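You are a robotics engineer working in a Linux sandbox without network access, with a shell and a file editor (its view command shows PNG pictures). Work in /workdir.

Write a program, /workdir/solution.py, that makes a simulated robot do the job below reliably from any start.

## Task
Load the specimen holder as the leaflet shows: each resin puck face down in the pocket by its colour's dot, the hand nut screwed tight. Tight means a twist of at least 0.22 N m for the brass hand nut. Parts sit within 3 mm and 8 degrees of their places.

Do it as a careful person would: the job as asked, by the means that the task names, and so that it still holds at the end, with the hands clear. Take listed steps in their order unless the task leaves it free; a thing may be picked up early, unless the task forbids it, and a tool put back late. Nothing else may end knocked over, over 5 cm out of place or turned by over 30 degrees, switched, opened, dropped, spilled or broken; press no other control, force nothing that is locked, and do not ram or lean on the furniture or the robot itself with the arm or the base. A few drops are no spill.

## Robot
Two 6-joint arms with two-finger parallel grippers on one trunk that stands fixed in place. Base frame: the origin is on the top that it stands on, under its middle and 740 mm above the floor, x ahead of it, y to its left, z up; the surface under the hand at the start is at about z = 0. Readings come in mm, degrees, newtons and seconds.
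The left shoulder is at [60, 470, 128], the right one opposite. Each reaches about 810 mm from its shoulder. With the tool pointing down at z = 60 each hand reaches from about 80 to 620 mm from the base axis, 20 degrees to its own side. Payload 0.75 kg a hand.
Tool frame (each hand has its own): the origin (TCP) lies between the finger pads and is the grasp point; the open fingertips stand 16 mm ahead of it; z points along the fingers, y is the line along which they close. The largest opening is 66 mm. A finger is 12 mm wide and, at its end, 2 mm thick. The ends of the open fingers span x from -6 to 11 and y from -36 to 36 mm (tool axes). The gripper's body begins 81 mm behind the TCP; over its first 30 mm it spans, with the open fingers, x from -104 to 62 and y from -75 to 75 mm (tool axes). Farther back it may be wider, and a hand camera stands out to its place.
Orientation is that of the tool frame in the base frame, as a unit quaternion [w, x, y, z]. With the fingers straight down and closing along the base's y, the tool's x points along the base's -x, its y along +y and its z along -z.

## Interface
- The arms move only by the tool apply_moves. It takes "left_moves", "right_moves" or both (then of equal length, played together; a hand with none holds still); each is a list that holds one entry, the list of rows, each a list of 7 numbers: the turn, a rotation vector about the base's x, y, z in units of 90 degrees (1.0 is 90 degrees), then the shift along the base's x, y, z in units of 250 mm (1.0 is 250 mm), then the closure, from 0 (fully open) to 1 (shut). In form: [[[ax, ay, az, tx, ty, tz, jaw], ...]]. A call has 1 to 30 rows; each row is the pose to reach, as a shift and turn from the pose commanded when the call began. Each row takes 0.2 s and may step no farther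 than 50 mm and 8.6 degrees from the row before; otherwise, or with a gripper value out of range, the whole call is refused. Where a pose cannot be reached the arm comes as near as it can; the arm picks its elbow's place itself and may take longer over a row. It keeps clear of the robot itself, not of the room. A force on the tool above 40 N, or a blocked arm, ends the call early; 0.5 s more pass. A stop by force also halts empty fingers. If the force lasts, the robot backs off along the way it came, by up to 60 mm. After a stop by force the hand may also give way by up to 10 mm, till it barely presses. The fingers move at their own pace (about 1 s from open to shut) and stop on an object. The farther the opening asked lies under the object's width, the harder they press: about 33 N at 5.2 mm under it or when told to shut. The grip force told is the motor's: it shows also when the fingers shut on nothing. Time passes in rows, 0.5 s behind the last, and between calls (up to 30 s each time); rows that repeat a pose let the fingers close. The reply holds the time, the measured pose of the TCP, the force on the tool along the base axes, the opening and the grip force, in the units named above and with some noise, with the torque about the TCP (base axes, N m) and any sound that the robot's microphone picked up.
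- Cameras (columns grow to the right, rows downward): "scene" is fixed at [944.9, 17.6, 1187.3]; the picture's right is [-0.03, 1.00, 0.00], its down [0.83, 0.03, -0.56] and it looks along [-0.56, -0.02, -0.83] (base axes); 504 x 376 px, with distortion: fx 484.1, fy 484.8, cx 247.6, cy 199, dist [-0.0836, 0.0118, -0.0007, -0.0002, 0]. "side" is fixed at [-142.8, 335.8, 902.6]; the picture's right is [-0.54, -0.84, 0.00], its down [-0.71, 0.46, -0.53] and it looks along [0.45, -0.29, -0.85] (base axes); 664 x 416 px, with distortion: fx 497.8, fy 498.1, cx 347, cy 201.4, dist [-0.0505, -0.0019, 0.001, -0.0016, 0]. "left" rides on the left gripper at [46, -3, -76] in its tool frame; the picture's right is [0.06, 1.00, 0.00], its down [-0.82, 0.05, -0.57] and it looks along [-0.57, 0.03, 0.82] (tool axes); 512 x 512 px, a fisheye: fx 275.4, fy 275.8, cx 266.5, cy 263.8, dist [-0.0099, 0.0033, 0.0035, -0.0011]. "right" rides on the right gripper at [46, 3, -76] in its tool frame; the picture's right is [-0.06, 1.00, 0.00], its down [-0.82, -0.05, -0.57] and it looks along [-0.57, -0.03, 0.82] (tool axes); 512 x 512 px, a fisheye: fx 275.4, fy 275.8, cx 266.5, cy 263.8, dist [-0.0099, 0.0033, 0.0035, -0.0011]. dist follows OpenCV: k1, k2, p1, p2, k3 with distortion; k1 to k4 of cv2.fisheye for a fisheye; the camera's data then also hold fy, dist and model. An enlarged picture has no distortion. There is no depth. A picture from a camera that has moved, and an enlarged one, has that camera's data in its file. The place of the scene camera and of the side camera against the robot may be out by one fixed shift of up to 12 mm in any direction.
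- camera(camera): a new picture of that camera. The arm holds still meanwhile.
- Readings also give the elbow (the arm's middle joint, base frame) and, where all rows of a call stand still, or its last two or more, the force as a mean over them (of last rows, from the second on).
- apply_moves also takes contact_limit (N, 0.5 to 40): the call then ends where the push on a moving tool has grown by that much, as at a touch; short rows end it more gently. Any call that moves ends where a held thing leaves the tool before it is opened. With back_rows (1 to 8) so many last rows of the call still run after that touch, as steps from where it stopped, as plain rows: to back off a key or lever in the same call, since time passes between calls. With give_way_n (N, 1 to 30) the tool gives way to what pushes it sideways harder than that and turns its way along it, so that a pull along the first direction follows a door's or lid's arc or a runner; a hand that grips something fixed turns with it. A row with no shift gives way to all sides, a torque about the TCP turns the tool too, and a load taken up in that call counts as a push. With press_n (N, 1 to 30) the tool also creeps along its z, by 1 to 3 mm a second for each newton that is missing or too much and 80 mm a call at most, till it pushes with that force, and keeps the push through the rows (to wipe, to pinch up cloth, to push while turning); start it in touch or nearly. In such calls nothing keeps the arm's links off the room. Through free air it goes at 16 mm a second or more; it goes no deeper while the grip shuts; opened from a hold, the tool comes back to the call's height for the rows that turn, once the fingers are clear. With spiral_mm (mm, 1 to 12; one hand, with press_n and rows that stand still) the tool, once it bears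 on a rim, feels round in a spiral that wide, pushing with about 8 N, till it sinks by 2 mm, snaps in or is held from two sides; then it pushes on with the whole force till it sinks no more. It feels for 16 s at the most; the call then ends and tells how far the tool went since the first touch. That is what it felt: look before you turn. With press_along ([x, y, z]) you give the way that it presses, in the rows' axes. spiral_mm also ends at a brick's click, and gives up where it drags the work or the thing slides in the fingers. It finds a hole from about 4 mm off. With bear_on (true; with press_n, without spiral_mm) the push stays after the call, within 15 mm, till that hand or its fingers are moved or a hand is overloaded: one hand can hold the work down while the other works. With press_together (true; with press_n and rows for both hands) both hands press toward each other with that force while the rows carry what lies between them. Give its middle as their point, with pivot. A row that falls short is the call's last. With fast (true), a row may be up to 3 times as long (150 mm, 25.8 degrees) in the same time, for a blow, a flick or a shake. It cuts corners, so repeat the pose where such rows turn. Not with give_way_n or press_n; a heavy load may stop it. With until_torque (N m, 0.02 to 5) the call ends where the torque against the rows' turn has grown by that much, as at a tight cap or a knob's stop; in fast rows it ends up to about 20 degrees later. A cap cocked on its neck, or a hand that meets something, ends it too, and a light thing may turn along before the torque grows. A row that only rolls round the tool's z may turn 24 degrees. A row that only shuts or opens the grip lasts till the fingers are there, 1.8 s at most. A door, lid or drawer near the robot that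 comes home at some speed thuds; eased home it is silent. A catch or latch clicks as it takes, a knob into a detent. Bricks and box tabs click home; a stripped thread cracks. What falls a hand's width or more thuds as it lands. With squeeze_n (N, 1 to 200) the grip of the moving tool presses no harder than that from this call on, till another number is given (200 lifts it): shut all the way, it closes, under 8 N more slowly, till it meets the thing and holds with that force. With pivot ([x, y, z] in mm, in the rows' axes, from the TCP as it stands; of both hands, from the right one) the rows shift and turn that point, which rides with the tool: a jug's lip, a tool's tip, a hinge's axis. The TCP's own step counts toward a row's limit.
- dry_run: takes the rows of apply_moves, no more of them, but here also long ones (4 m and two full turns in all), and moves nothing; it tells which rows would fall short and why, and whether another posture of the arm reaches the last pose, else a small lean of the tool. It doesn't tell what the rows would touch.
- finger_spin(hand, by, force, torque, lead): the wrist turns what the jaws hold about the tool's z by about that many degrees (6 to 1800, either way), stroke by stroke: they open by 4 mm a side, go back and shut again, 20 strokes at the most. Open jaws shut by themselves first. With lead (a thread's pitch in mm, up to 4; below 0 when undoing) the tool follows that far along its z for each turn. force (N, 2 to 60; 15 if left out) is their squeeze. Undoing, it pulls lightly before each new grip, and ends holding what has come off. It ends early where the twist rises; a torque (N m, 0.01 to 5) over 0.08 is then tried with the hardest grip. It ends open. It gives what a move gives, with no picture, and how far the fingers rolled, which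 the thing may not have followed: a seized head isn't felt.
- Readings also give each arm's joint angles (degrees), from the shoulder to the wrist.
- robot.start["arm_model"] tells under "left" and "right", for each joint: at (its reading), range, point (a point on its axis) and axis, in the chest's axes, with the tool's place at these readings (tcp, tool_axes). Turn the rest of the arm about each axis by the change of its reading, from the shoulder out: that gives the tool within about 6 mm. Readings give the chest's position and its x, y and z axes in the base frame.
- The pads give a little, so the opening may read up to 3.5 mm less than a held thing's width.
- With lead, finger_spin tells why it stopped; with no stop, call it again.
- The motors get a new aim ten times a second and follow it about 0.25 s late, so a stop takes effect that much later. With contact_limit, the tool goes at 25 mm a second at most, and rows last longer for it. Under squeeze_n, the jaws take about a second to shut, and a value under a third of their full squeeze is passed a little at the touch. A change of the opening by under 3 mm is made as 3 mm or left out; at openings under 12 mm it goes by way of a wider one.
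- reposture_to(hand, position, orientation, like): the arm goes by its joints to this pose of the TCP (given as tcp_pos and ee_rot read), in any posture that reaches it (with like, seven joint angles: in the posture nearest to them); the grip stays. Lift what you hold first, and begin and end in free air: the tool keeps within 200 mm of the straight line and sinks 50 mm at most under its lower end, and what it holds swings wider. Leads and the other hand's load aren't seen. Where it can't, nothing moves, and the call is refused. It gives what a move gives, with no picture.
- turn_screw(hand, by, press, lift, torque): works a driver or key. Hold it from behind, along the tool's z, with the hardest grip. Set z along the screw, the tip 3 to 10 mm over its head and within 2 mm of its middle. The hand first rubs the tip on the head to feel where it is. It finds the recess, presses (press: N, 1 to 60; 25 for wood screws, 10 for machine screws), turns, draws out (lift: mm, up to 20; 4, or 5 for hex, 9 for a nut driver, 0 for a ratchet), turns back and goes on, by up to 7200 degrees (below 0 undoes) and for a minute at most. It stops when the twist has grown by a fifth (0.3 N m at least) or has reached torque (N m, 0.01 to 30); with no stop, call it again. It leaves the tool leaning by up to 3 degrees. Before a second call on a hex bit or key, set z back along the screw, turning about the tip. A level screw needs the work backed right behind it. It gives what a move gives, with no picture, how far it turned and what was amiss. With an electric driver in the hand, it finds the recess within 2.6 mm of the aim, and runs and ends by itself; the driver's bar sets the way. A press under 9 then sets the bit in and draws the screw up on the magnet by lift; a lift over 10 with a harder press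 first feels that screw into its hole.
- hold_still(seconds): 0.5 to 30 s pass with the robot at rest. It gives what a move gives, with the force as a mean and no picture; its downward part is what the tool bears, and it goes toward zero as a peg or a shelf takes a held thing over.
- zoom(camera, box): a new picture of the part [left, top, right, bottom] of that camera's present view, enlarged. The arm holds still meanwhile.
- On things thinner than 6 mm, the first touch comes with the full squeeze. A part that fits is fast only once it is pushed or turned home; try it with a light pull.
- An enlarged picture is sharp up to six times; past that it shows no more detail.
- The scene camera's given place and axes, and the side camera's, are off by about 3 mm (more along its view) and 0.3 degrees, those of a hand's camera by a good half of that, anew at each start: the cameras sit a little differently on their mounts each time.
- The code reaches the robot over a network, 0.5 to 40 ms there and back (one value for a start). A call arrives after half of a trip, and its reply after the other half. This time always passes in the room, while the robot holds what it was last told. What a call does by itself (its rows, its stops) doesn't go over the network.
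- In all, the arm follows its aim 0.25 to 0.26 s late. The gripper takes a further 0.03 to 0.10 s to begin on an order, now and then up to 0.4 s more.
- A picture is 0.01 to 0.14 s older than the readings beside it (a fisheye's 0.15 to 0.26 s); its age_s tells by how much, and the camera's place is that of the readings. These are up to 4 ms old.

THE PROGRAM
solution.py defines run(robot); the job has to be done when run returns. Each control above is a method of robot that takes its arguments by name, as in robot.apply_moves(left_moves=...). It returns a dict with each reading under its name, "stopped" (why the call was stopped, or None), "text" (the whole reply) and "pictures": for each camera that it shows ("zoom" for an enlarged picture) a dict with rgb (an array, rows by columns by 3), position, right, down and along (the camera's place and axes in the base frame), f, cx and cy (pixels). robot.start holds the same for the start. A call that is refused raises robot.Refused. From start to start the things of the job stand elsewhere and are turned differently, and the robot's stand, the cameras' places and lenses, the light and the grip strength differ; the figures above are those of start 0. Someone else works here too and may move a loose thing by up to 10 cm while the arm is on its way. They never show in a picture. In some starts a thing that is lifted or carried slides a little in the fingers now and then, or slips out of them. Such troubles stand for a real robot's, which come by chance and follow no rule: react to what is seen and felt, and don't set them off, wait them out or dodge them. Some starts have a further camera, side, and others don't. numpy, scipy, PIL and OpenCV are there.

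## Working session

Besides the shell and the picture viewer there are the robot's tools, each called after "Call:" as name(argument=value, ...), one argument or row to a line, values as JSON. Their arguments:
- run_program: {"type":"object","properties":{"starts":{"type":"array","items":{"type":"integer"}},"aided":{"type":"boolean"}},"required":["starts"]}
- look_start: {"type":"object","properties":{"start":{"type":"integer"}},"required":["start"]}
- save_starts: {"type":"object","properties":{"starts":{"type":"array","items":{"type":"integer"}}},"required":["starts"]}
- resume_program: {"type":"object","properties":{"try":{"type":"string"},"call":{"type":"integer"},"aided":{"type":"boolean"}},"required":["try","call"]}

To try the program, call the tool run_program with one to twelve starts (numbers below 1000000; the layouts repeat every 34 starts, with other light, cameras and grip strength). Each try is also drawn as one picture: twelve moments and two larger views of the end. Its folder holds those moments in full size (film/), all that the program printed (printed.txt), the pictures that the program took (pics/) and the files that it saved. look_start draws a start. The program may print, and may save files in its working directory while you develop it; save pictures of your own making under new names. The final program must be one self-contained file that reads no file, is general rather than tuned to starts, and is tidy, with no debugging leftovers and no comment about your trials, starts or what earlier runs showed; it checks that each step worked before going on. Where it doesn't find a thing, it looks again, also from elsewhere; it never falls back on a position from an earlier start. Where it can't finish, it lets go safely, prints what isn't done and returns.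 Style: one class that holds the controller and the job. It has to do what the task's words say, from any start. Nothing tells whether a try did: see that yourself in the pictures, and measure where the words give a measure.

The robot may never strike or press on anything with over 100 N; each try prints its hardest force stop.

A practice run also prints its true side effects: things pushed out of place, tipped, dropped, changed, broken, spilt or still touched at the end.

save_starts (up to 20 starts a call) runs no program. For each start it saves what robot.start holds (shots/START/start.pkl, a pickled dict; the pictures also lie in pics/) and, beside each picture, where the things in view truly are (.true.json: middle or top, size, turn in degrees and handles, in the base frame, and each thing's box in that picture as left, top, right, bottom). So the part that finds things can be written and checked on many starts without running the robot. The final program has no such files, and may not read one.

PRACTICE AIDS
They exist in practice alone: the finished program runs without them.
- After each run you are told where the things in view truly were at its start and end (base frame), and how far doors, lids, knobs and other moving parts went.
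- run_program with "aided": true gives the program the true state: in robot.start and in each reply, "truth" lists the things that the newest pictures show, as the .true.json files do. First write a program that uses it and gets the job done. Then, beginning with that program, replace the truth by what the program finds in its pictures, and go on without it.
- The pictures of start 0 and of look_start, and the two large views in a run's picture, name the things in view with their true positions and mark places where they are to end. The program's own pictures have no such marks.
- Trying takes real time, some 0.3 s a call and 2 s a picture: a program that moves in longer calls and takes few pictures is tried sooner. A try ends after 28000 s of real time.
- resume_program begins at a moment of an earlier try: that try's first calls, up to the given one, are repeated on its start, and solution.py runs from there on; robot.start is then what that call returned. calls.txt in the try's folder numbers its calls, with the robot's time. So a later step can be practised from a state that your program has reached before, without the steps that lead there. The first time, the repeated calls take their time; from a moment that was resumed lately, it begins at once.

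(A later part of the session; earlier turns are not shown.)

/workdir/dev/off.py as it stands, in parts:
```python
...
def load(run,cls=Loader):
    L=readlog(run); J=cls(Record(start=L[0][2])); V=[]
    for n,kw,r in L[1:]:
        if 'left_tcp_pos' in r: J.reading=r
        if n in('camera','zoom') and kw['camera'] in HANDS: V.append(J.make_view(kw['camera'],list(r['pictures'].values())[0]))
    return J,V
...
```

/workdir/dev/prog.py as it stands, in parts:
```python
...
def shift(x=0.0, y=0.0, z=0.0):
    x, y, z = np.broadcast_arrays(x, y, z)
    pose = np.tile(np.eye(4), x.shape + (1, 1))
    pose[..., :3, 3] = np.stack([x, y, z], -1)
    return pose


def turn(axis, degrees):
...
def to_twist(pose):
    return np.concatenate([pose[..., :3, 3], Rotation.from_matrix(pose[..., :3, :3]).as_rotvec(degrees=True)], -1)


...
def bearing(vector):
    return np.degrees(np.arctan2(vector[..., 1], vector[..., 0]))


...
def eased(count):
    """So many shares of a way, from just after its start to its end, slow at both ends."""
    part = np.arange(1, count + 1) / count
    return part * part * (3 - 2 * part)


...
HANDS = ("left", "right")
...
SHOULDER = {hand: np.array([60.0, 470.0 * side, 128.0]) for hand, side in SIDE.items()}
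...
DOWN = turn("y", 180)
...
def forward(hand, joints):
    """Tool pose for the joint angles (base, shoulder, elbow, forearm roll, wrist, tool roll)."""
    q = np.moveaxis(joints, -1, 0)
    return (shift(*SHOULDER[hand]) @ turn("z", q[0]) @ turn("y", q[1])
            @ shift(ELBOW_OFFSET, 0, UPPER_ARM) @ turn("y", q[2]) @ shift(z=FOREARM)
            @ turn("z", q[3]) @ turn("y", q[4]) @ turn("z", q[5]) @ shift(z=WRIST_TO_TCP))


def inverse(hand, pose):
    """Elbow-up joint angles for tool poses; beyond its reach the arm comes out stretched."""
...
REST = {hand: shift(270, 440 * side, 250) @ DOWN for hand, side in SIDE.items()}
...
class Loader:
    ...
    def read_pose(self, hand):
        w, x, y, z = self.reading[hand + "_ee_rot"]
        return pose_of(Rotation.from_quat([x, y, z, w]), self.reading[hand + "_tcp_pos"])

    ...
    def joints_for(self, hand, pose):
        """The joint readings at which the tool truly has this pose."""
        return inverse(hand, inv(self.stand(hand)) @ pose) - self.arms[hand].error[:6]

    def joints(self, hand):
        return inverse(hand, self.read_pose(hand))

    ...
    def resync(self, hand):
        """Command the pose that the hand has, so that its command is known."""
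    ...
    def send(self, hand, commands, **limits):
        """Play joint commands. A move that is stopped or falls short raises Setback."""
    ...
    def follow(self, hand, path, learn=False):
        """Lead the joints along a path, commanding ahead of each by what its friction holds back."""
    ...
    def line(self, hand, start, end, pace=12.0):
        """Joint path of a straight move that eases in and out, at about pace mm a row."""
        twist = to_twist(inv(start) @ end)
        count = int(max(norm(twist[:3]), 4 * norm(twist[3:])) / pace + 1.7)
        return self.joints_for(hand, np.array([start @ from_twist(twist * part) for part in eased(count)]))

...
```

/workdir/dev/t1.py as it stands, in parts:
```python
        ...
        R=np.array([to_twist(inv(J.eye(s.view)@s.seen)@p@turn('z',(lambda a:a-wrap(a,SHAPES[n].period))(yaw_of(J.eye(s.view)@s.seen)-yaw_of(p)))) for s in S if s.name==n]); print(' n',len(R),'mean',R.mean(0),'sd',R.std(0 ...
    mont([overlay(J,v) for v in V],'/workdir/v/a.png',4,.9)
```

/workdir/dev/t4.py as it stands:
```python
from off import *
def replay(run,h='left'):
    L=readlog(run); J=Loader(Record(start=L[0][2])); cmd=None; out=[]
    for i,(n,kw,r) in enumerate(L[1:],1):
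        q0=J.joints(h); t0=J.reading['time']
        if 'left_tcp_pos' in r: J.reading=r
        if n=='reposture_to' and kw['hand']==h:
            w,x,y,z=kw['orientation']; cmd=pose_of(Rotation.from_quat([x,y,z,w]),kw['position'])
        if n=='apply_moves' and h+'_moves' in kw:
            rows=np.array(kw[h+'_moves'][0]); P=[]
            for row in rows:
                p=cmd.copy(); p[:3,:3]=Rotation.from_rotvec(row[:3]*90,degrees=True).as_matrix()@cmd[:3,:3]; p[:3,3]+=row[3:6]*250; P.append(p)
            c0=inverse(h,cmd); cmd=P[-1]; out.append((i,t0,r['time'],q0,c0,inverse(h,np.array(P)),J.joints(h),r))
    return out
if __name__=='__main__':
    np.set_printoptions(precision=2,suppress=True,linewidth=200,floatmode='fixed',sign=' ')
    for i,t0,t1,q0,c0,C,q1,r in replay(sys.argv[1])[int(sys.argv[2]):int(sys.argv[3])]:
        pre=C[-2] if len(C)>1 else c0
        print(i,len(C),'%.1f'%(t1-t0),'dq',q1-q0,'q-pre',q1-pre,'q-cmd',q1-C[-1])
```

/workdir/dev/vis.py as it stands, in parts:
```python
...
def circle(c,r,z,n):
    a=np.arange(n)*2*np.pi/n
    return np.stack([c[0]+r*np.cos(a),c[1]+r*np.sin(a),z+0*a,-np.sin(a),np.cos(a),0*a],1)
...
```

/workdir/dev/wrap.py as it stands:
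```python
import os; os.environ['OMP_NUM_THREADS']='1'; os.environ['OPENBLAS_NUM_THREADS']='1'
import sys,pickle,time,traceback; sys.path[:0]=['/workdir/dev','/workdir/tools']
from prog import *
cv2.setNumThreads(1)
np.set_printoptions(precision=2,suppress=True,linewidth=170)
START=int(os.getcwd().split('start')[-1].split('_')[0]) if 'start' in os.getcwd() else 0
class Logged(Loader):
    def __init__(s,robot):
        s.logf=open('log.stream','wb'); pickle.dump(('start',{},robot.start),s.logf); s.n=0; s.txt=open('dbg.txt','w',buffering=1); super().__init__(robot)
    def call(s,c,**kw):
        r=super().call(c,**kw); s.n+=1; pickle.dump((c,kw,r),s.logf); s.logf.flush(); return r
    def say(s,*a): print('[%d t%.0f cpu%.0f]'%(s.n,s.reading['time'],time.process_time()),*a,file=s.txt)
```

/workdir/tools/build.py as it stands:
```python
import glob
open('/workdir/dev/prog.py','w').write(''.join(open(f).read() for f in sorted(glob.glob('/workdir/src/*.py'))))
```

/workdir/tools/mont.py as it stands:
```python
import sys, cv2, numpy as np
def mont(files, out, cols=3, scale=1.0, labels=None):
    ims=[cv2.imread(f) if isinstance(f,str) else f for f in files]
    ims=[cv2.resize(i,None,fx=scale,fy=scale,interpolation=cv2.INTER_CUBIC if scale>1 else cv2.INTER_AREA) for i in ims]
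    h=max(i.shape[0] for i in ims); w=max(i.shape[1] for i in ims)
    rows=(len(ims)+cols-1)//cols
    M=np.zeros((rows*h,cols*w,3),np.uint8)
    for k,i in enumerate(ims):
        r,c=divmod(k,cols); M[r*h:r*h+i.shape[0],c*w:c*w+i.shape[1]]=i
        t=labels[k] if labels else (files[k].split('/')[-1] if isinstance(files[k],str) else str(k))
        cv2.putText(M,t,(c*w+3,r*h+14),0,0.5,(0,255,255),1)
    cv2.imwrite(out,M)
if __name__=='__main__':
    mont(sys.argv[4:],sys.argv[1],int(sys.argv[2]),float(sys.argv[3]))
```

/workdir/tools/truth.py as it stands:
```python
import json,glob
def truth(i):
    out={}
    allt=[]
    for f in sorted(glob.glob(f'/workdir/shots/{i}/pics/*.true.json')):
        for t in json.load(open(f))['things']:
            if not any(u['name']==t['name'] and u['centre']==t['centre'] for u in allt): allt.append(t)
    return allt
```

Call:
run_program(
  starts=[33,6],
)

```text
start 33: the program ran to its end; ended at 206 s after 266 calls; force stops 0; side effects: none; picture: runs/011_start33/film.png
truly, at the start (base frame, mm): levelling plate middle [275.0, -10.0, 38.0], turned -180.0 degrees; silver pocket disc middle [373.0, 201.0, 30.0], turned -90.0 degrees; brass drive pin middle [455.0, 366.0, 6.0], turned -1.0 degrees; brass drive pin middle [309.0, 339.0, 29.0], turned 113.0 degrees; brass drive pin middle [320.0, 312.0, 29.0], turned -90.0 degrees; red resin puck middle [239.0, -239.0, 30.0], turned -88.0 degrees; yellow resin puck middle [254.0, 120.0, 30.0], turned -1.0 degrees; green resin puck middle [187.0, 286.0, 12.0], turned 180.0 degrees; blue resin puck middle [250.0, -181.0, 30.0], turned -157.0 degrees; black resin puck middle [255.0, 204.0, 30.0], turned -180.0 degrees; white resin puck middle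 [218.0, -332.0, 30.0], turned -164.0 degrees; blue pressure plate middle [368.0, -206.0, 28.0], turned -88.0 degrees; brass hand nut middle [495.0, -336.0, 8.0], turned 11.0 degrees; beige specimen holder board middle [331.0, -235.0, 9.0], turned -88.0 degrees; grey specimen holder board middle [335.0, 225.0, 9.0], turned -90.0 degrees; specimen holder leaflet middle [583.0, 117.0, 133.0], turned -89.0 degrees
truly, at the end (base frame, mm): levelling plate middle [275.0, -10.0, 38.0], turned -180.0 degrees; silver pocket disc middle [373.0, 201.0, 30.0], turned -90.0 degrees; brass drive pin middle [455.0, 366.0, 6.0], turned -1.0 degrees; brass drive pin middle [309.0, 339.0, 29.0], turned 113.0 degrees; brass drive pin middle [320.0, 312.0, 29.0], turned -90.0 degrees; red resin puck middle [239.0, -239.0, 30.0], turned -88.0 degrees; yellow resin puck middle [254.0, 120.0, 30.0], turned -1.0 degrees; green resin puck middle [187.0, 286.0, 12.0], turned 180.0 degrees; blue resin puck middle [250.0, -181.0, 30.0], turned -157.0 degrees; black resin puck middle [255.0, 204.0, 30.0], turned -180.0 degrees; white resin puck middle [218.0, -332.0, 30.0], turned -164.0 degrees; blue pressure plate middle [368.0, -206.0, 28.0], turned -88.0 degrees; brass hand nut middle [495.0, -336.0, 8.0], turned 11.0 degrees; grey specimen holder board middle [335.0, 225.0, 9.0], turned -90.0 degrees; specimen holder leaflet middle [583.0, 117.0, 133.0], turned -89.0 degrees; beige specimen holder board middle [331.0, -235.0, 9.0], turned -88.0 degrees

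start 6: the program ran to its end; ended at 210 s after 266 calls; force stops 0; side effects: none; picture: runs/011_start6/film.png
truly, at the start (base frame, mm): levelling plate middle [307.0, -29.0, 38.0], turned -88.0 degrees; silver pocket disc middle [354.0, 171.0, 30.0], turned -89.0 degrees; brass drive pin middle [410.0, 301.0, 29.0], turned -83.0 degrees; brass drive pin middle [434.0, 345.0, 20.0], turned 179.0 degrees; brass drive pin middle [288.0, 335.0, 6.0], turned 7.0 degrees; red resin puck middle [246.0, -249.0, 30.0], turned -92.0 degrees; yellow resin puck middle [244.0, 124.0, 30.0], turned -83.0 degrees; green resin puck middle [233.0, 363.0, 12.0], turned -49.0 degrees; blue resin puck middle [249.0, -181.0, 30.0], turned -92.0 degrees; black resin puck middle [235.0, 192.0, 30.0], turned -83.0 degrees; white resin puck middle [237.0, -322.0, 30.0], turned -83.0 degrees; blue pressure plate middle [377.0, -226.0, 28.0], turned -92.0 degrees; brass hand nut middle [358.0, -374.0, 17.0], turned -169.0 degrees; grey specimen holder board middle [327.0, 203.0, 9.0], turned -83.0 degrees; beige specimen holder board middle [338.0, -252.0, 9.0], turned -92.0 degrees; specimen holder leaflet middle [587.0, 1.0, 133.0], turned -92.0 degrees
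truly, at the end (base frame, mm): levelling plate middle [370.0, -27.0, 38.0], turned -93.0 degrees; silver pocket disc middle [354.0, 171.0, 30.0], turned -89.0 degrees; brass drive pin middle [410.0, 301.0, 29.0], turned -83.0 degrees; brass drive pin middle [434.0, 345.0, 20.0], turned 179.0 degrees; brass drive pin middle [288.0, 335.0, 6.0], turned 7.0 degrees; red resin puck middle [246.0, -249.0, 30.0], turned -92.0 degrees; yellow resin puck middle [244.0, 124.0, 30.0], turned -83.0 degrees; green resin puck middle [233.0, 363.0, 12.0], turned -49.0 degrees; blue resin puck middle [249.0, -181.0, 30.0], turned -92.0 degrees; black resin puck middle [235.0, 192.0, 30.0], turned -83.0 degrees; white resin puck middle [237.0, -322.0, 30.0], turned -83.0 degrees; blue pressure plate middle [377.0, -226.0, 28.0], turned -92.0 degrees; brass hand nut middle [358.0, -374.0, 17.0], turned -169.0 degrees; grey specimen holder board middle [327.0, 203.0, 9.0], turned -83.0 degrees; specimen holder leaflet middle [587.0, 1.0, 133.0], turned -92.0 degrees; beige specimen holder board middle [338.0, -252.0, 9.0], turned -92.0 degrees
```

```bash
cd /workdir; cat > tools/plot.py <<'E'
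import numpy as np, cv2
def scatter(sets,title='',w=420,h=330,lim=None):
    im=np.full((h,w,3),255,np.uint8); X=np.concatenate([np.asarray(s[0],float) for s in sets]); Y=np.concatenate([np.asarray(s[1],float) for s in sets])
    x0,x1,y0,y1=lim or (X.min(),X.max()+1e-9,Y.min(),Y.max()+1e-9)
    f=lambda x,y:(int(35+(x-x0)/(x1-x0)*(w-45)),int(h-20-(y-y0)/(y1-y0)*(h-40)))
    def ticks(a,b):
        s=10**np.floor(np.log10((b-a)/3)); s*= 5 if (b-a)/s>20 else 2 if (b-a)/s>9 else 1
        return np.arange(np.ceil(a/s),b/s)*s
    for t in ticks(x0,x1): cv2.line(im,f(t,y0),f(t,y1),(225,225,225) if abs(t)>1e-9 else (130,130,130)); cv2.putText(im,'%g'%round(t,4),(f(t,y0)[0]-10,h-5),0,.35,(0,0,0))
    for t in ticks(y0,y1): cv2.line(im,f(x0,t),f(x1,t),(225,225,225) if abs(t)>1e-9 else (130,130,130)); cv2.putText(im,'%g'%round(t,4),(1,f(x0,t)[1]+3),0,.35,(0,0,0))
    cols=[(200,0,0),(0,0,220),(0,150,0),(0,140,220),(180,0,180),(120,120,0)]
    for s,c in zip(sets,cols*9):
        pts=[f(x,y) for x,y in zip(s[0],s[1])]
        for p in pts: cv2.circle(im,p,2,c,-1)
        if len(s)>2: cv2.polylines(im,[np.array(pts)],False,c)
    cv2.putText(im,title,(40,14),0,.45,(0,0,0)); return im
E
cat > dev/t5.py <<'E'
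from t4 import *
from plot import scatter
ims=[]
for run in ('011_start33','011_start6'):
    R=[r for r in replay(run) if len(r[5])==1]
    q0=np.array([r[3] for r in R]); c=np.array([r[5][-1] for r in R]); q1=np.array([r[6] for r in R]); k=np.arange(len(R))%130; far=np.arange(len(R))<130
    for j in range(6):
        m=[(k<65)&(k%5<3)&far,(k<65)&(k%5>=3)&far,(k>=65)&far]
        ims.append(scatter([((c-q0)[a,j],(q1-q0)[a,j]) for a in m],f'{run} J{j+1} dq vs cmd-q0'))
cv2.imwrite('/workdir/v/a.png',np.vstack([np.hstack(ims[i:i+3]) for i in range(0,12,3)]))
E
python3 dev/t5.py
```

```text
(no output)
```

View /workdir/v/a.png

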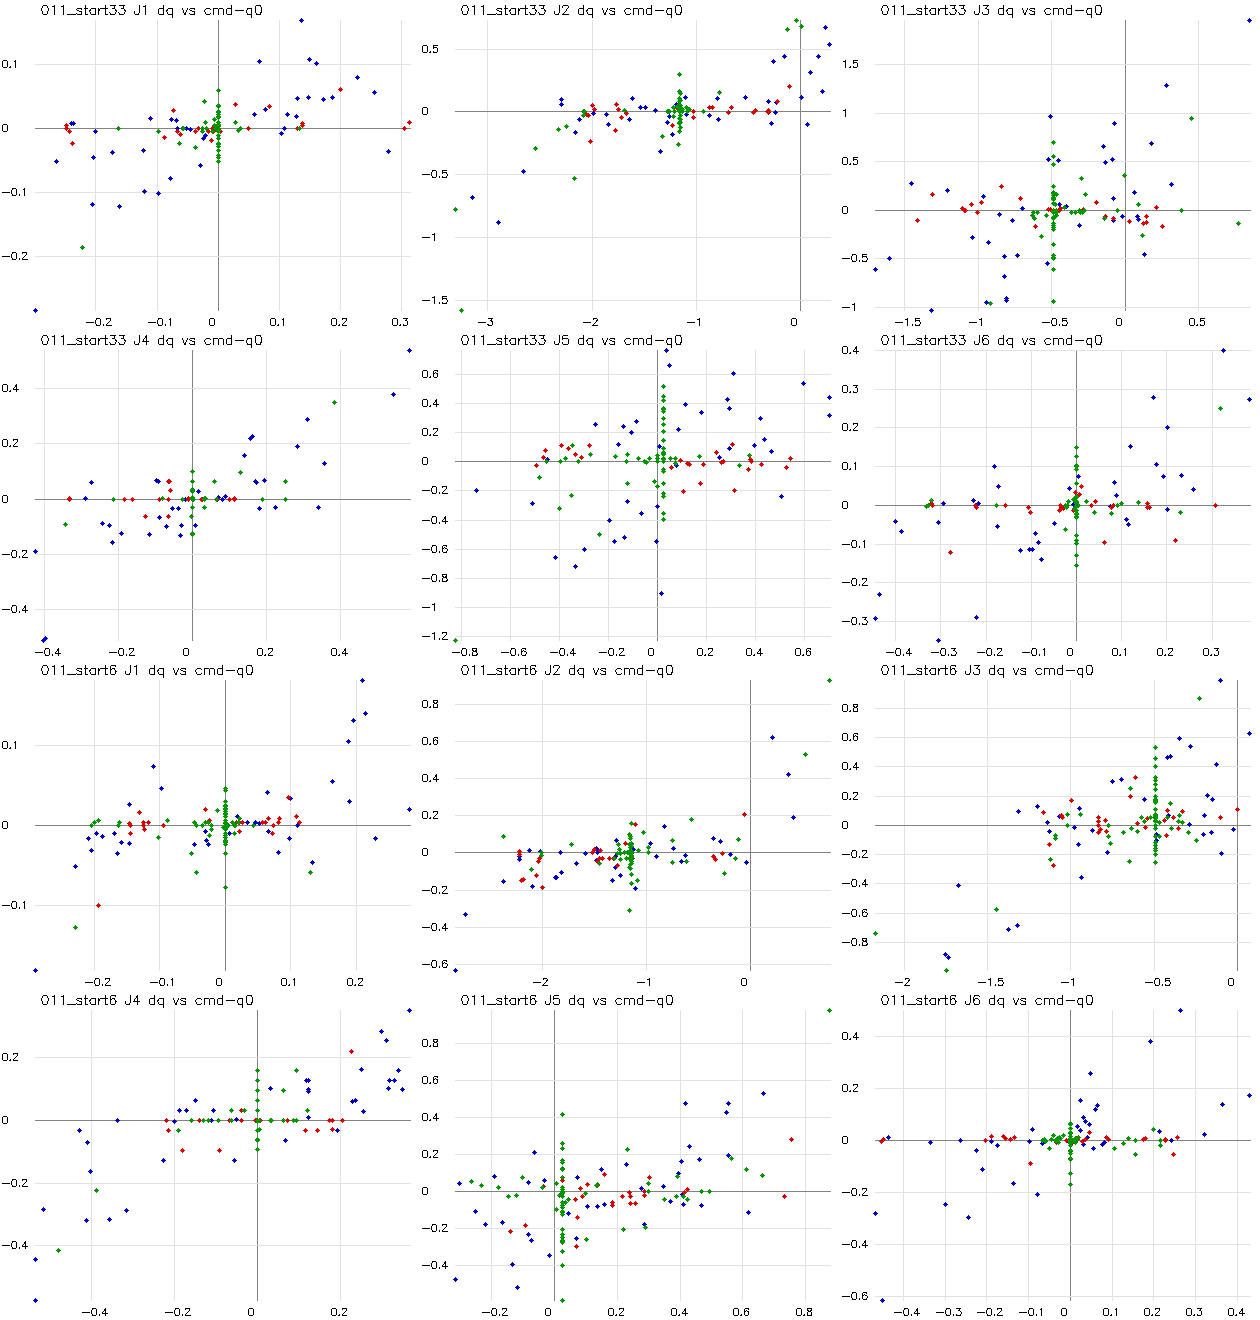

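```bash
cd /workdir; cat > dev/t5.py <<'E'
from t4 import *
from plot import scatter
ims=[]
for run in ('011_start33','011_start6'):
    R=[r for r in replay(run) if len(r[5])==1]
    q0=np.array([r[3] for r in R]); c0=np.array([r[4] for r in R]); c=np.array([r[5][-1] for r in R]); q1=np.array([r[6] for r in R]); k=np.arange(len(R))%130; far=np.arange(len(R))<130
    for j in range(6):
        m=[(k<65)&(k%5<3)&~far,(k<65)&(k%5>=3)&~far,(k>=65)&~far]
        ims.append(scatter([((c-c0)[a,j],(q1-q0)[a,j]) for a in m],f'{run} J{j+1} dq vs dcmd'))
    np.set_printoptions(precision=2,suppress=True,linewidth=200,floatmode='fixed',sign=' ')
    if run=='011_start33':
      for i in range(65,100): print(i,'dc',(c-c0)[i],'dq',(q1-q0)[i],'e',(q1-c)[i],np.array(R[i][7]['left_joint angles'])[[0,1,3,4,5,6]])
cv2.imwrite('/workdir/v/a.png',np.vstack([np.hstack(ims[i:i+3]) for i in range(0,12,3)]))
E
python3 dev/t5.py
```

```text
65 dc [ 0.10  2.01 -0.76  0.01  0.56  0.02] dq [-0.00  0.73 -0.61  0.03  0.45 -0.10] e [-0.00  0.77 -0.12  0.03  0.42 -0.10] [63.80 44.20 43.50 -0.10 94.60  3.90]
66 dc [-0.00 -1.55 -0.61  0.03  0.45 -0.10] dq [-0.04 -0.14 -0.13  0.03  0.02  0.06] e [-0.04  2.19  0.36  0.03 -0.01  0.06] [ 63.80  44.10  43.20   0.00  94.90   3.90]
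67 dc [-0.04 -1.13 -0.13  0.03  0.02  0.06] dq [ 0.02 -0.77 -0.20  0.00  0.15  0.02] e [ 0.02  2.54  0.29  0.00  0.12  0.02] [63.80 43.40 42.90 -0.10 95.00  3.90]
68 dc [ 0.00  0.00  0.00  0.00  0.00  0.00] dq [ 0.04 -0.29 -0.02 -0.06 -0.00 -0.06] e [ 0.06  2.25  0.27 -0.06  0.12 -0.04] [63.80 43.10 42.90 -0.10 95.00  3.90]
69 dc [ 0.00  0.00  0.00  0.00  0.00  0.00] dq [-0.02 -0.11  0.17  0.06 -0.15 -0.02] e [ 0.04  2.14  0.43  0.01 -0.03 -0.06] [63.80 43.10 42.90 -0.10 95.00  3.90]
70 dc [ 0.04  0.98  0.14  0.01 -0.00 -0.06] dq [ 0.03  0.15  0.33 -0.03 -0.22  0.02] e [ 0.03  1.30  0.62 -0.03 -0.25  0.02] [63.80 43.10 43.50 -0.10 94.60  3.90]
71 dc [ 0.03  0.15 -0.29 -0.03 -0.22  0.02] dq [-0.03 -0.05 -0.96  0.03  0.35 -0.03] e [-0.03  1.10 -0.04  0.03  0.32 -0.03] [63.80 43.10 42.50 -0.10 94.90  3.90]
72 dc [-0.03 -0.05 -0.61  0.03  0.35 -0.03] dq [ 0.03  0.05 -0.27 -0.03  0.06  0.02] e [ 0.03  1.21  0.30 -0.03  0.03  0.02] [63.80 43.00 42.30 -0.10 95.00  3.90]
73 dc [ 0.00  0.00  0.00  0.00  0.00  0.00] dq [ 0.00  0.00 -0.02  0.00  0.02  0.00] e [ 0.03  1.21  0.28 -0.03  0.05  0.02] [63.80 43.00 42.30 -0.10 95.00  3.90]
74 dc [ 0.00  0.00  0.00  0.00  0.00  0.00] dq [ 0.00  0.00  0.00  0.00  0.00  0.00] e [ 0.03  1.21  0.28 -0.03  0.05  0.02] [63.80 43.00 42.30 -0.10 94.90  3.90]
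75 dc [ 0.03  0.05 -0.21 -0.11  0.08  0.02] dq [ 0.02 -0.13 -0.50  0.00  0.21  0.02] e [ 0.02  1.03 -0.01  0.08  0.19  0.02] [63.80 43.00 41.70 -0.10 95.20  3.90]
76 dc [ 0.02 -0.13 -0.50 -0.13  0.21  0.02] dq [ 0.00  0.01 -0.08  0.00  0.07  0.00] e [ 0.00  1.17  0.41  0.21  0.04  0.00] [63.80 43.00 41.60 -0.10 95.30  3.90]
77 dc [ 0.00  0.01 -0.08  0.47  0.07  0.00] dq [ 0.00  0.00 -0.03  0.00  0.02  0.00] e [ 0.00  1.16  0.46 -0.25 -0.00  0.00] [63.80 43.00 41.60 -0.10 95.30  3.90]
78 dc [ 0.00  0.00  0.00  0.00  0.00  0.00] dq [-0.03 -0.09  0.16  0.06 -0.17 -0.02] e [-0.03  1.07  0.63 -0.19 -0.17 -0.02] [63.80 43.00 41.60 -0.10 95.30  3.90]
79 dc [ 0.00  0.00  0.00  0.00  0.00  0.00] dq [ 0.01  0.02 -0.06 -0.00  0.04  0.01] e [-0.02  1.09  0.57 -0.19 -0.14 -0.01] [63.80 43.00 41.60 -0.10 95.30  3.90]
80 dc [-0.02 -0.07  0.08 -0.19 -0.37 -0.01] dq [ 0.01 -0.03  0.12  0.00 -0.50  0.01] e [ 0.01  1.12  0.61  0.00 -0.26  0.01] [63.80 43.00 41.60 -0.10 94.90  3.90]
81 dc [ 0.01 -0.03  0.12  0.00 -0.19  0.01] dq [-0.03  0.09  0.07  0.03 -0.01 -0.02] e [-0.03  1.25  0.56  0.03 -0.09 -0.02] [63.80 43.00 41.80 -0.10 94.70  3.90]
82 dc [-0.03  0.09  0.07  0.03 -0.44 -0.02] dq [ 0.03 -0.06  0.13 -0.03 -0.23  0.02] e [ 0.03  1.10  0.62 -0.03  0.12  0.02] [63.80 43.00 41.90 -0.10 94.60  3.90]
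83 dc [ 0.00  0.00  0.00  0.00  0.00  0.00] dq [-0.00  0.04 -0.09  0.00  0.05 -0.00] e [ 0.02  1.13  0.53 -0.03  0.17  0.02] [63.80 43.00 41.90 -0.10 94.50  3.90]
84 dc [ 0.00  0.00  0.00  0.00  0.00  0.00] dq [ 0.01  0.02 -0.05 -0.00  0.04  0.01] e [ 0.03  1.15  0.48 -0.03  0.21  0.03] [63.80 43.00 41.90 -0.20 94.50  3.90]
85 dc [ 0.03 -0.00 -0.01 -0.03  0.23  0.26] dq [-0.02 -0.12  0.25  0.06 -0.22 -0.02] e [-0.02  1.03  0.74  0.06 -0.24 -0.25] [63.80 43.00 41.90 -0.10 94.50  3.90]
86 dc [-0.02 -0.12  0.25  0.06 -0.22 -0.16] dq [ 0.00  0.00  0.00  0.00  0.00  0.00] e [ 0.00  1.15  0.49  0.00 -0.03 -0.09] [63.80 43.00 41.90 -0.10 94.50  3.90]
87 dc [ 0.00 -0.00  0.00  0.00 -0.00 -0.27] dq [ 0.00  0.00 -0.03  0.00  0.02  0.00] e [ 0.00  1.16  0.46  0.00 -0.00  0.18] [63.80 43.00 41.90 -0.10 94.50  3.90]
88 dc [ 0.00  0.00  0.00  0.00  0.00  0.00] dq [ 0.00  0.00  0.00  0.00  0.00  0.00] e [ 0.00  1.16  0.46  0.00 -0.00  0.18] [63.80 43.00 41.90 -0.10 94.50  3.90]
89 dc [ 0.00  0.00  0.00  0.00  0.00  0.00] dq [ 0.00  0.00 -0.03  0.00  0.02  0.00] e [ 0.00  1.16  0.44  0.00  0.02  0.18] [63.80 43.00 41.90 -0.10 94.50  3.90]
90 dc [ 0.13  0.01 -0.05  0.00  0.04  0.18] dq [-0.00 -0.08  0.15 -0.00 -0.07 -0.00] e [-0.13  1.07  0.64 -0.00 -0.09 -0.00] [63.80 43.00 41.90 -0.10 94.60  3.90]
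91 dc [-0.19 -0.08  0.15 -0.00 -0.07 -0.00] dq [ 0.00  0.00 -0.02  0.00  0.02  0.00] e [ 0.06  1.16  0.47  0.00 -0.00  0.00] [63.80 43.00 41.80 -0.10 94.60  3.90]
92 dc [-0.11  0.00 -0.02  0.00  0.02  0.00] dq [ 0.00  0.00  0.00  0.00  0.00  0.00] e [ 0.16  1.15  0.49  0.00 -0.03 -0.00] [63.80 43.00 41.90 -0.10 94.60  3.90]
93 dc [ 0.00  0.00  0.00  0.00  0.00  0.00] dq [ 0.00  0.00 -0.03  0.00  0.02  0.00] e [ 0.16  1.16  0.46  0.00 -0.00  0.00] [63.80 43.00 41.90 -0.10 94.60  3.90]
94 dc [ 0.00  0.00  0.00  0.00  0.00  0.00] dq [ 0.00  0.00 -0.03  0.00  0.02  0.00] e [ 0.16  1.16  0.44  0.00  0.02  0.00] [63.80 43.00 41.80 -0.10 94.60  3.90]
95 dc [ 0.16  1.17 -0.05  0.00  0.04  0.00] dq [-0.01  0.68 -0.47  0.03  0.36  0.09] e [-0.01  0.68  0.02  0.03  0.33  0.09] [63.80 43.60 41.50 -0.20 94.90  3.90]
96 dc [-0.01 -1.01 -0.47  0.03  0.36  0.09] dq [ 0.00  0.01 -0.94  0.00  0.52 -0.09] e [ 0.00  1.70 -0.45  0.00  0.49 -0.09] [63.80 43.50 40.70 -0.20 95.40  3.90]
97 dc [ 0.00  1.58 -0.94  0.00  0.52 -0.09] dq [ 0.01  0.65 -0.61 -0.00  0.37  0.01] e [ 0.01  0.78 -0.12 -0.00  0.34  0.01] [63.80 44.20 40.10 -0.20 95.60  3.90]
98 dc [ 0.00  0.00  0.00  0.00  0.00  0.00] dq [ 0.01  0.15 -0.26  0.00  0.11  0.01] e [ 0.02  0.93 -0.38 -0.00  0.45  0.02] [63.80 44.40 39.70 -0.20 95.90  3.90]
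99 dc [ 0.00  0.00  0.00  0.00  0.00  0.00] dq [ 0.00  0.00  0.00  0.00  0.00  0.00] e [ 0.02  0.93 -0.38 -0.00  0.45  0.02] [63.80 44.50 39.60 -0.20 95.90  3.90]
```

View /workdir/v/a.png

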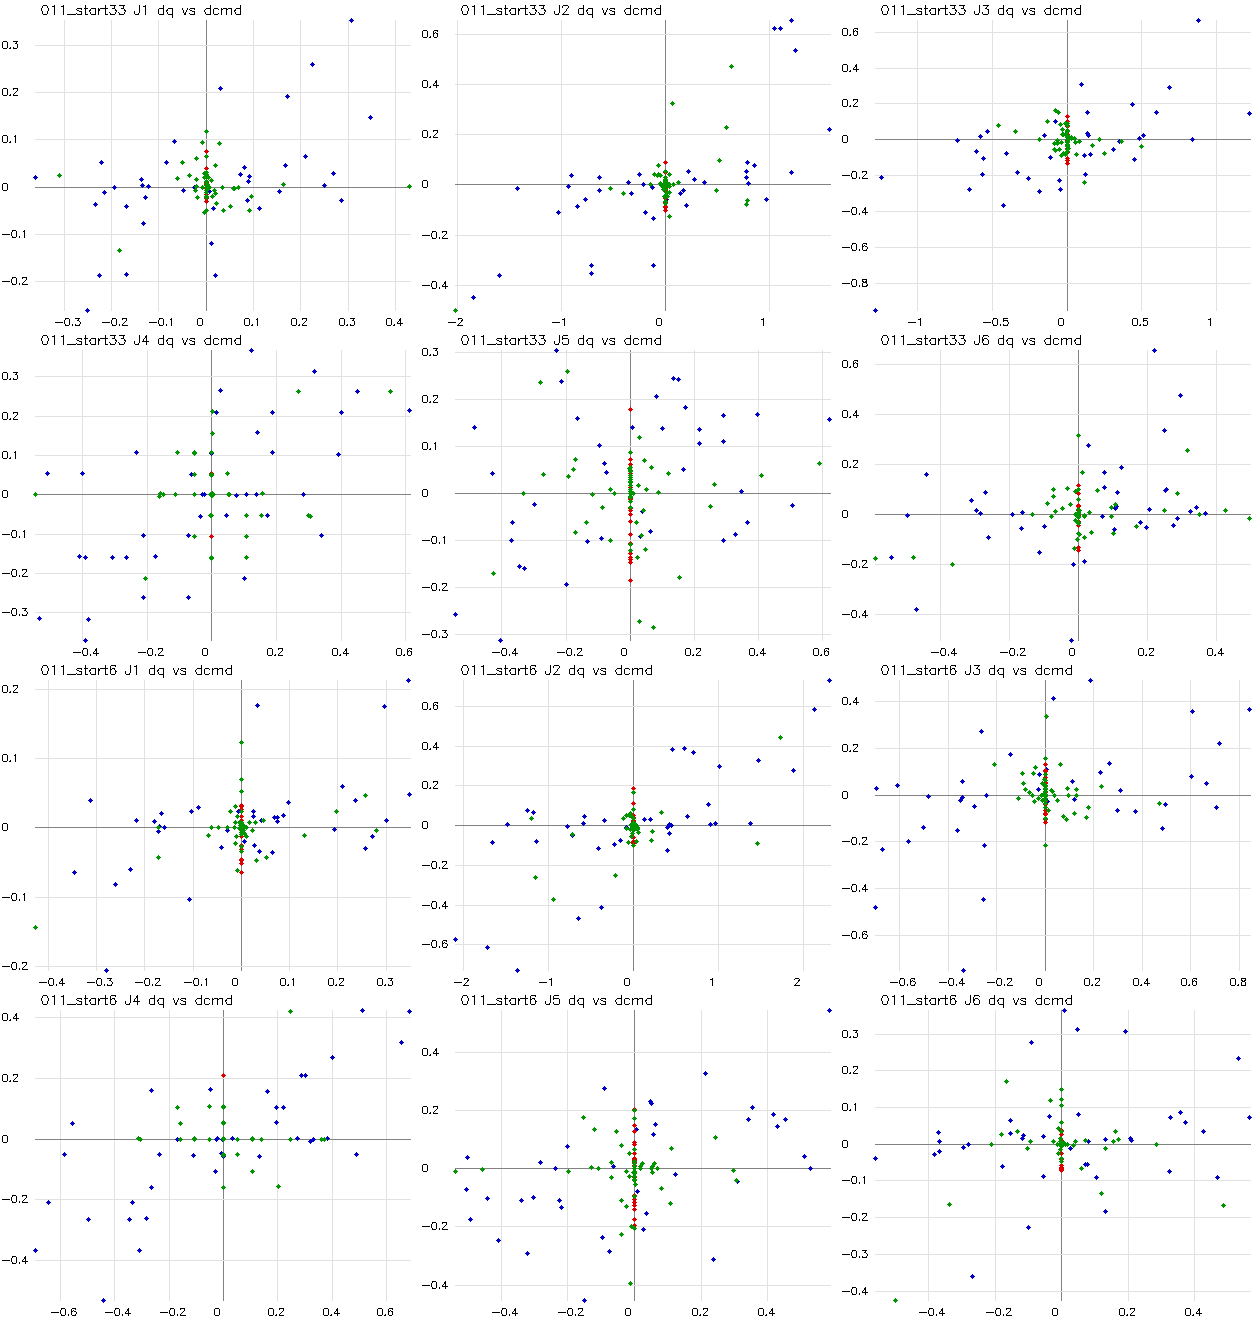

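```bash
cd /workdir; cat > dev/t5.py <<'E'
from t4 import *
from plot import scatter
ims=[]
run=sys.argv[1]; a=int(sys.argv[2])
R=[r for r in replay(run) if len(r[5])==1]
c=np.array([r[5][-1] for r in R]); q1=np.array([r[6] for r in R]); g=np.array([r[7]['left_joint angles'] for r in R])[:,[0,1,3,4,5,6]]
print(q1[0],g[0]); sg=np.sign([np.corrcoef(q1[:,j],g[:,j])[0,1] for j in range(6)]); g=g*sg; print(sg,(q1-g)[:130].mean(0),(q1-g)[:130].std(0),(q1-g)[130:].mean(0),(q1-g)[130:].std(0))
s=slice(a,a+65); k=np.arange(260)[s]
for j in range(6): ims.append(scatter([(k,c[s,j],1),(k,g[s,j]+(q1-g)[s,j].mean(),1)],f'J{j+1} cmd blue, reading red',1300,230))
cv2.imwrite('/workdir/v/a.png',np.vstack(ims))
E
python3 dev/t5.py 011_start33 130
```

```text
[-63.75  43.02  43.35  -0.22  94.17  -3.51] [63.8 43.1 43.4  0.2 94.1  3.4]
[-1.  1.  1. -1.  1. -1.] [-0.01 -0.15  0.16 -0.   -0.08 -0.06] [0.03 0.08 0.12 0.05 0.1  0.08] [ 0.01 -0.12  0.1  -0.01 -0.03 -0.04] [0.03 0.04 0.06 0.05 0.07 0.06]
```

View /workdir/v/a.png

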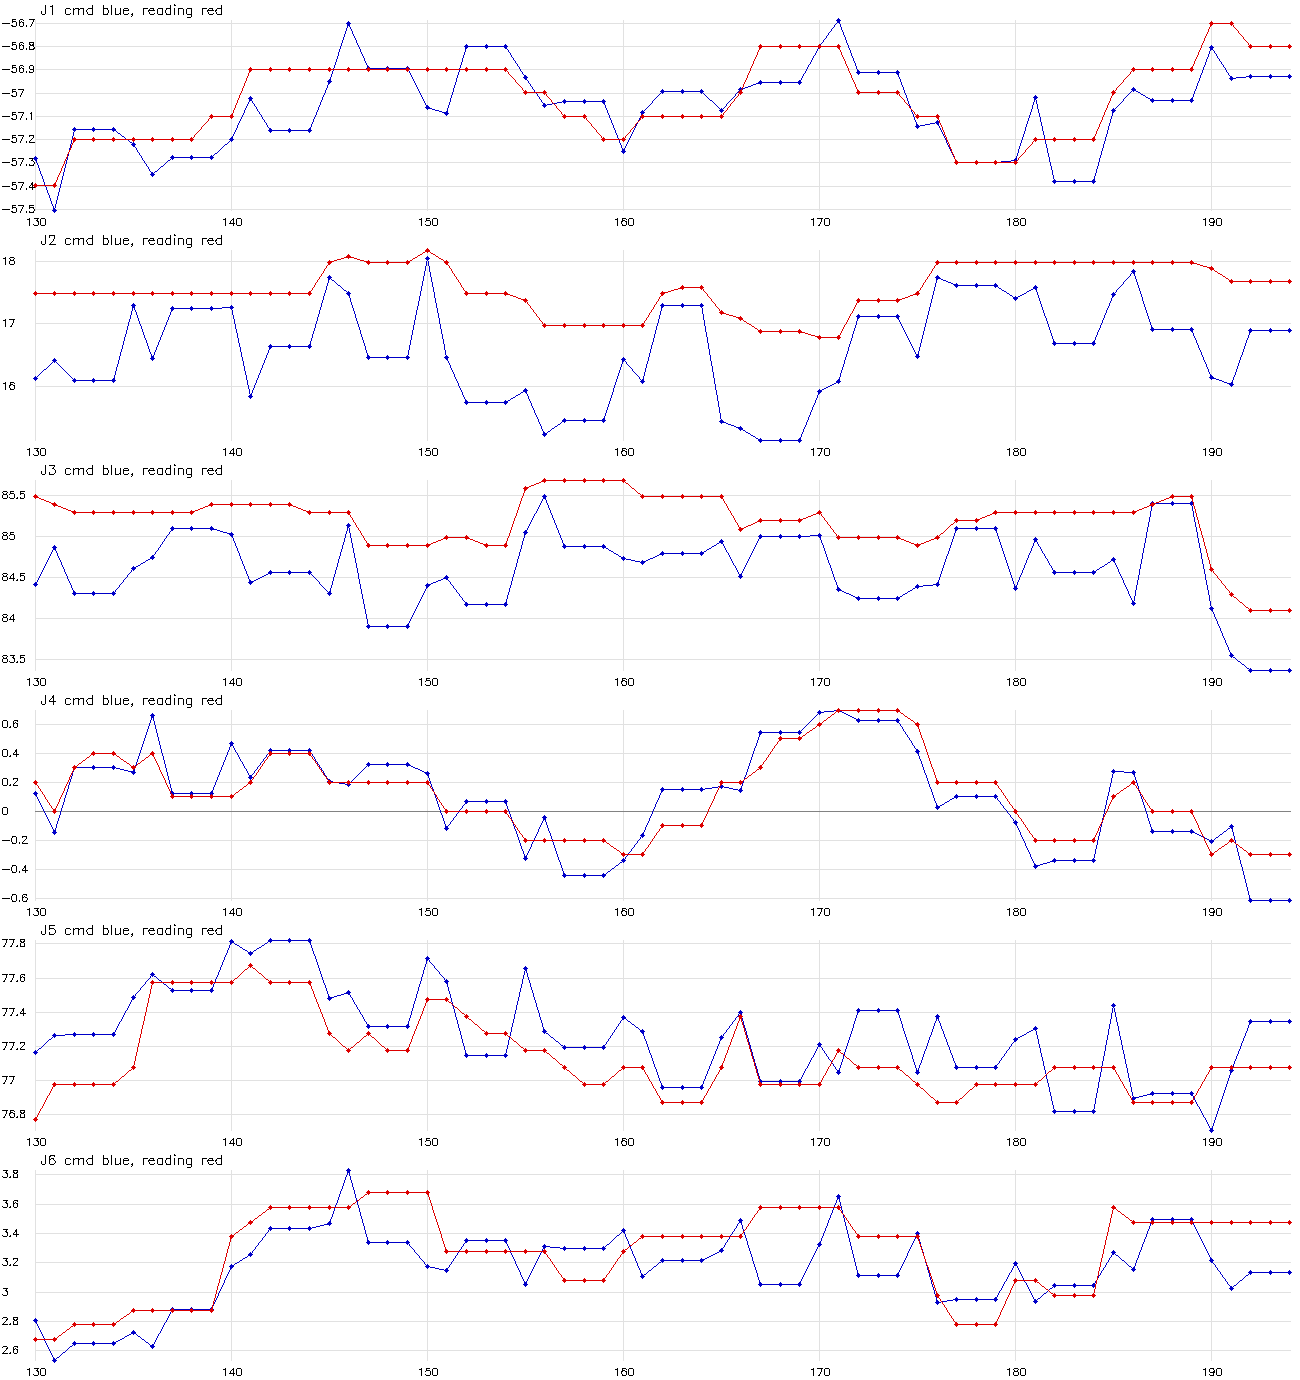

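```bash
cd /workdir; cat > solution.py <<'E'
import sys; sys.path[:0]=['/workdir/dev']
from wrap import *
def swing(J,h,T):
    a,b=J.joints(h),J.joints_for(h,T); P=forward(h,a+(b-a)*np.linspace(0,1,9)[:,None]); st=to_twist(inv(P[:-1])@P[1:])
    n=int(max(norm(st[:,:3],axis=1).sum()/30,norm(st[:,3:],axis=1).sum()/5.5))+2
    J.follow(h,a+(b-a)*eased(n)[:,None])
def run(robot):
    J=Logged(robot); rng=np.random.default_rng(START)
    for h in HANDS: J.resync(h); swing(J,h,REST[h])
    h='left'; out=[]
    for p in ((300,-30,110),(300,100,110)):
        T=shift(*p)@turn('z',-60)@DOWN; swing(J,h,shift(z=20)@T)
        def go(zs):
            J.send(h,inverse(h,shift(z=np.array(zs,float))@T)); return J.read_pose(h)[:3,3]-p-[0,0,zs[-1]]
        for mode in ('step1','step2','slow','fast'):
            for rep in range(3):
                go([10,20,25]); 
                if mode=='step1': e=[go([z]) for z in np.arange(14,-0.1,-1)]
                if mode=='step2': e=[go([z+1.5,z+1,z+.5,z]) for z in np.arange(14,-0.1,-2)]
                if mode=='slow': e=[go(np.linspace(24,4,21)),go(np.linspace(3.5,0,8))]
                if mode=='fast': e=[go(25-21*eased(6)),go([2,0])]
                out.append((p,mode,np.array(e)))
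    pickle.dump(out,open('out.pkl','wb'))
E
```

```text
(no output)
```

Call:
run_program(
  starts=[33,9],
)

```text
start 33: the program ran to its end; ended at 229 s after 192 calls; force stops 0; side effects: none; picture: runs/012_start33/film.png
truly, at the start (base frame, mm): levelling plate middle [275.0, -10.0, 38.0], turned -180.0 degrees; silver pocket disc middle [373.0, 201.0, 30.0], turned -90.0 degrees; brass drive pin middle [455.0, 366.0, 6.0], turned -1.0 degrees; brass drive pin middle [309.0, 339.0, 29.0], turned 113.0 degrees; brass drive pin middle [320.0, 312.0, 29.0], turned -90.0 degrees; red resin puck middle [239.0, -239.0, 30.0], turned -88.0 degrees; yellow resin puck middle [254.0, 120.0, 30.0], turned -1.0 degrees; green resin puck middle [187.0, 286.0, 12.0], turned 180.0 degrees; blue resin puck middle [250.0, -181.0, 30.0], turned -157.0 degrees; black resin puck middle [255.0, 204.0, 30.0], turned -180.0 degrees; white resin puck middle [218.0, -332.0, 30.0], turned -164.0 degrees; blue pressure plate middle [368.0, -206.0, 28.0], turned -88.0 degrees; brass hand nut middle [495.0, -336.0, 8.0], turned 11.0 degrees; beige specimen holder board middle [331.0, -235.0, 9.0], turned -88.0 degrees; grey specimen holder board middle [335.0, 225.0, 9.0], turned -90.0 degrees; specimen holder leaflet middle [583.0, 117.0, 133.0], turned -89.0 degrees
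truly, at the end (base frame, mm): levelling plate middle [275.0, -10.0, 38.0], turned -180.0 degrees; silver pocket disc middle [373.0, 201.0, 30.0], turned -90.0 degrees; brass drive pin middle [309.0, 339.0, 29.0], turned 113.0 degrees; brass drive pin middle [320.0, 312.0, 29.0], turned -90.0 degrees; red resin puck middle [239.0, -239.0, 30.0], turned -88.0 degrees; yellow resin puck middle [254.0, 120.0, 30.0], turned -1.0 degrees; green resin puck middle [187.0, 286.0, 12.0], turned 180.0 degrees; blue resin puck middle [250.0, -181.0, 30.0], turned -157.0 degrees; black resin puck middle [255.0, 204.0, 30.0], turned -180.0 degrees; white resin puck middle [218.0, -332.0, 30.0], turned -164.0 degrees; blue pressure plate middle [368.0, -206.0, 28.0], turned -88.0 degrees; brass hand nut middle [495.0, -336.0, 8.0], turned 11.0 degrees; grey specimen holder board middle [335.0, 225.0, 9.0], turned -90.0 degrees; specimen holder leaflet middle [583.0, 117.0, 133.0], turned -89.0 degrees; beige specimen holder board middle [331.0, -235.0, 9.0], turned -88.0 degrees; yellow polishing cloth middle [100.0, -733.0, 19.0], its own corners [[45.0, -735.0, 1.0], [100.0, -815.0, 1.0], [151.0, -812.0, 5.0], [89.0, -594.0, 1.0]], 27% lying open

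start 9: the program ran to its end; ended at 232 s after 192 calls; force stops 0; side effects: none; picture: runs/012_start9/film.png
truly, at the start (base frame, mm): levelling plate middle [253.0, -1.0, 38.0], turned -3.0 degrees; silver pocket disc middle [379.0, 183.0, 30.0], turned -2.0 degrees; brass drive pin middle [387.0, 343.0, 20.0], turned 120.0 degrees; brass drive pin middle [375.0, 312.0, 29.0], turned -90.0 degrees; brass drive pin middle [320.0, 312.0, 29.0], turned -90.0 degrees; red resin puck middle [264.0, -265.0, 30.0], turned -164.0 degrees; yellow resin puck middle [237.0, 136.0, 30.0], turned -111.0 degrees; green resin puck middle [222.0, 319.0, 30.0], turned -59.0 degrees; blue resin puck middle [243.0, -199.0, 30.0], turned -90.0 degrees; black resin puck middle [237.0, 217.0, 30.0], turned -4.0 degrees; white resin puck middle [242.0, -335.0, 30.0], turned -90.0 degrees; blue pressure plate middle [372.0, -240.0, 28.0], turned -90.0 degrees; brass hand nut middle [366.0, -398.0, 17.0], turned -156.0 degrees; grey specimen holder board middle [335.0, 225.0, 9.0], turned -90.0 degrees; beige specimen holder board middle [334.0, -268.0, 9.0], turned -90.0 degrees; specimen holder leaflet middle [587.0, -19.0, 133.0], turned -92.0 degrees
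truly, at the end (base frame, mm): levelling plate middle [253.0, -1.0, 38.0], turned -3.0 degrees; silver pocket disc middle [379.0, 183.0, 30.0], turned -2.0 degrees; brass drive pin middle [387.0, 343.0, 20.0], turned 120.0 degrees; brass drive pin middle [375.0, 312.0, 29.0], turned -90.0 degrees; brass drive pin middle [320.0, 312.0, 29.0], turned -90.0 degrees; red resin puck middle [264.0, -265.0, 30.0], turned -164.0 degrees; yellow resin puck middle [237.0, 136.0, 30.0], turned -111.0 degrees; green resin puck middle [222.0, 319.0, 30.0], turned -59.0 degrees; blue resin puck middle [243.0, -199.0, 30.0], turned -90.0 degrees; black resin puck middle [237.0, 217.0, 30.0], turned -4.0 degrees; white resin puck middle [242.0, -335.0, 30.0], turned -90.0 degrees; blue pressure plate middle [372.0, -240.0, 28.0], turned -90.0 degrees; brass hand nut middle [366.0, -398.0, 17.0], turned -156.0 degrees; grey specimen holder board middle [335.0, 225.0, 9.0], turned -90.0 degrees; specimen holder leaflet middle [587.0, -19.0, 133.0], turned -92.0 degrees; beige specimen holder board middle [334.0, -268.0, 9.0], turned -90.0 degrees
```

```bash
cd /workdir; cat > dev/t6.py <<'E'
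from off import *
from plot import scatter
ims=[]
for run in ('012_start33','012_start9'):
    O=pickle.load(open(f'/workdir/runs/{run}/out.pkl','rb'))
    for p in ((300,-30,110),(300,100,110)):
        a=bearing(np.array(p[:2])-SHOULDER['left'][:2]); Rm=turn('z',-a)[:3,:3]
        S=[(m,e@Rm.T) for q,m,e in O if q==p]
        for k in range(3): ims.append(scatter([({'step1':np.arange(14,-.1,-1),'step2':np.arange(14,-.1,-2)}.get(m,[4,0]),e[:,k],1) for m,e in S if m[:4]=='step'],f'{run} {p} '+['radial','tangential','z'][k],430,260))
        for m,e in S:
            if m[:4]!='step': print(run,p,m,e.ravel())
cv2.imwrite('/workdir/v/a.png',np.vstack([np.hstack(ims[i:i+3]) for i in range(0,12,3)]))
E
python3 dev/t6.py
```

```text
012_start33 (300, -30, 110) slow [ -2.41  -0.17 -21.1   -2.14  -0.3  -20.7 ]
012_start33 (300, -30, 110) slow [ -2.5   -0.13 -19.5   -1.92  -0.08 -18.6 ]
012_start33 (300, -30, 110) slow [ -1.66   0.02 -15.9   -1.61   0.11 -15.1 ]
012_start33 (300, -30, 110) fast [ -2.06  -0.12 -16.7   -1.7   -0.07 -16.5 ]
012_start33 (300, -30, 110) fast [ -1.79   0.19 -16.8   -1.93   0.15 -17.1 ]
012_start33 (300, -30, 110) fast [ -1.21   0.03 -15.1   -1.47  -0.07 -15.4 ]
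012_start33 (300, 100, 110) slow [-0.64 -0.06 -4.   -2.49 -0.17 -4.3 ]
012_start33 (300, 100, 110) slow [-1.58 -0.05 -4.6  -2.05 -0.22 -3.3 ]
012_start33 (300, 100, 110) slow [-2.16 -0.03 -5.1  -2.08 -0.08 -3.3 ]
012_start33 (300, 100, 110) fast [-2.05 -0.22 -5.2  -2.02  0.   -3.2 ]
012_start33 (300, 100, 110) fast [-1.47 -0.24 -3.9  -1.27 -0.13 -2.6 ]
012_start33 (300, 100, 110) fast [-1.72 -0.08 -4.8  -0.91 -0.12 -2.6 ]
012_start9 (300, -30, 110) slow [ -1.52  -0.16 -14.    -0.71  -0.32 -12.6 ]
012_start9 (300, -30, 110) slow [ -2.    -0.7  -17.2   -0.62  -0.14 -14.9 ]
012_start9 (300, -30, 110) slow [ -1.83  -0.12 -16.6   -1.65  -0.21 -16.5 ]
012_start9 (300, -30, 110) fast [ -0.76  -0.19 -12.8   -1.47  -0.07 -15.8 ]
012_start9 (300, -30, 110) fast [ -1.65  -0.21 -16.    -1.07  -0.15 -13.9 ]
012_start9 (300, -30, 110) fast [ -1.11  -0.24 -16.4   -1.25  -0.06 -18.2 ]
012_start9 (300, 100, 110) slow [-1.33 -0.21 -3.9  -0.72 -0.01 -2.6 ]
012_start9 (300, 100, 110) slow [-1.83 -0.24 -5.2  -0.88 -0.26 -2.8 ]
012_start9 (300, 100, 110) slow [-1.44 -0.38 -5.2  -1.39  0.07 -3.9 ]
012_start9 (300, 100, 110) fast [-1.47 -0.24 -4.9  -0.88 -0.26 -2.7 ]
012_start9 (300, 100, 110) fast [-0.91 -0.12 -4.   -1.11 -0.24 -2.8 ]
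012_start9 (300, 100, 110) fast [-0.69 -0.15 -3.7  -0.97 -0.21 -2.3 ]
```

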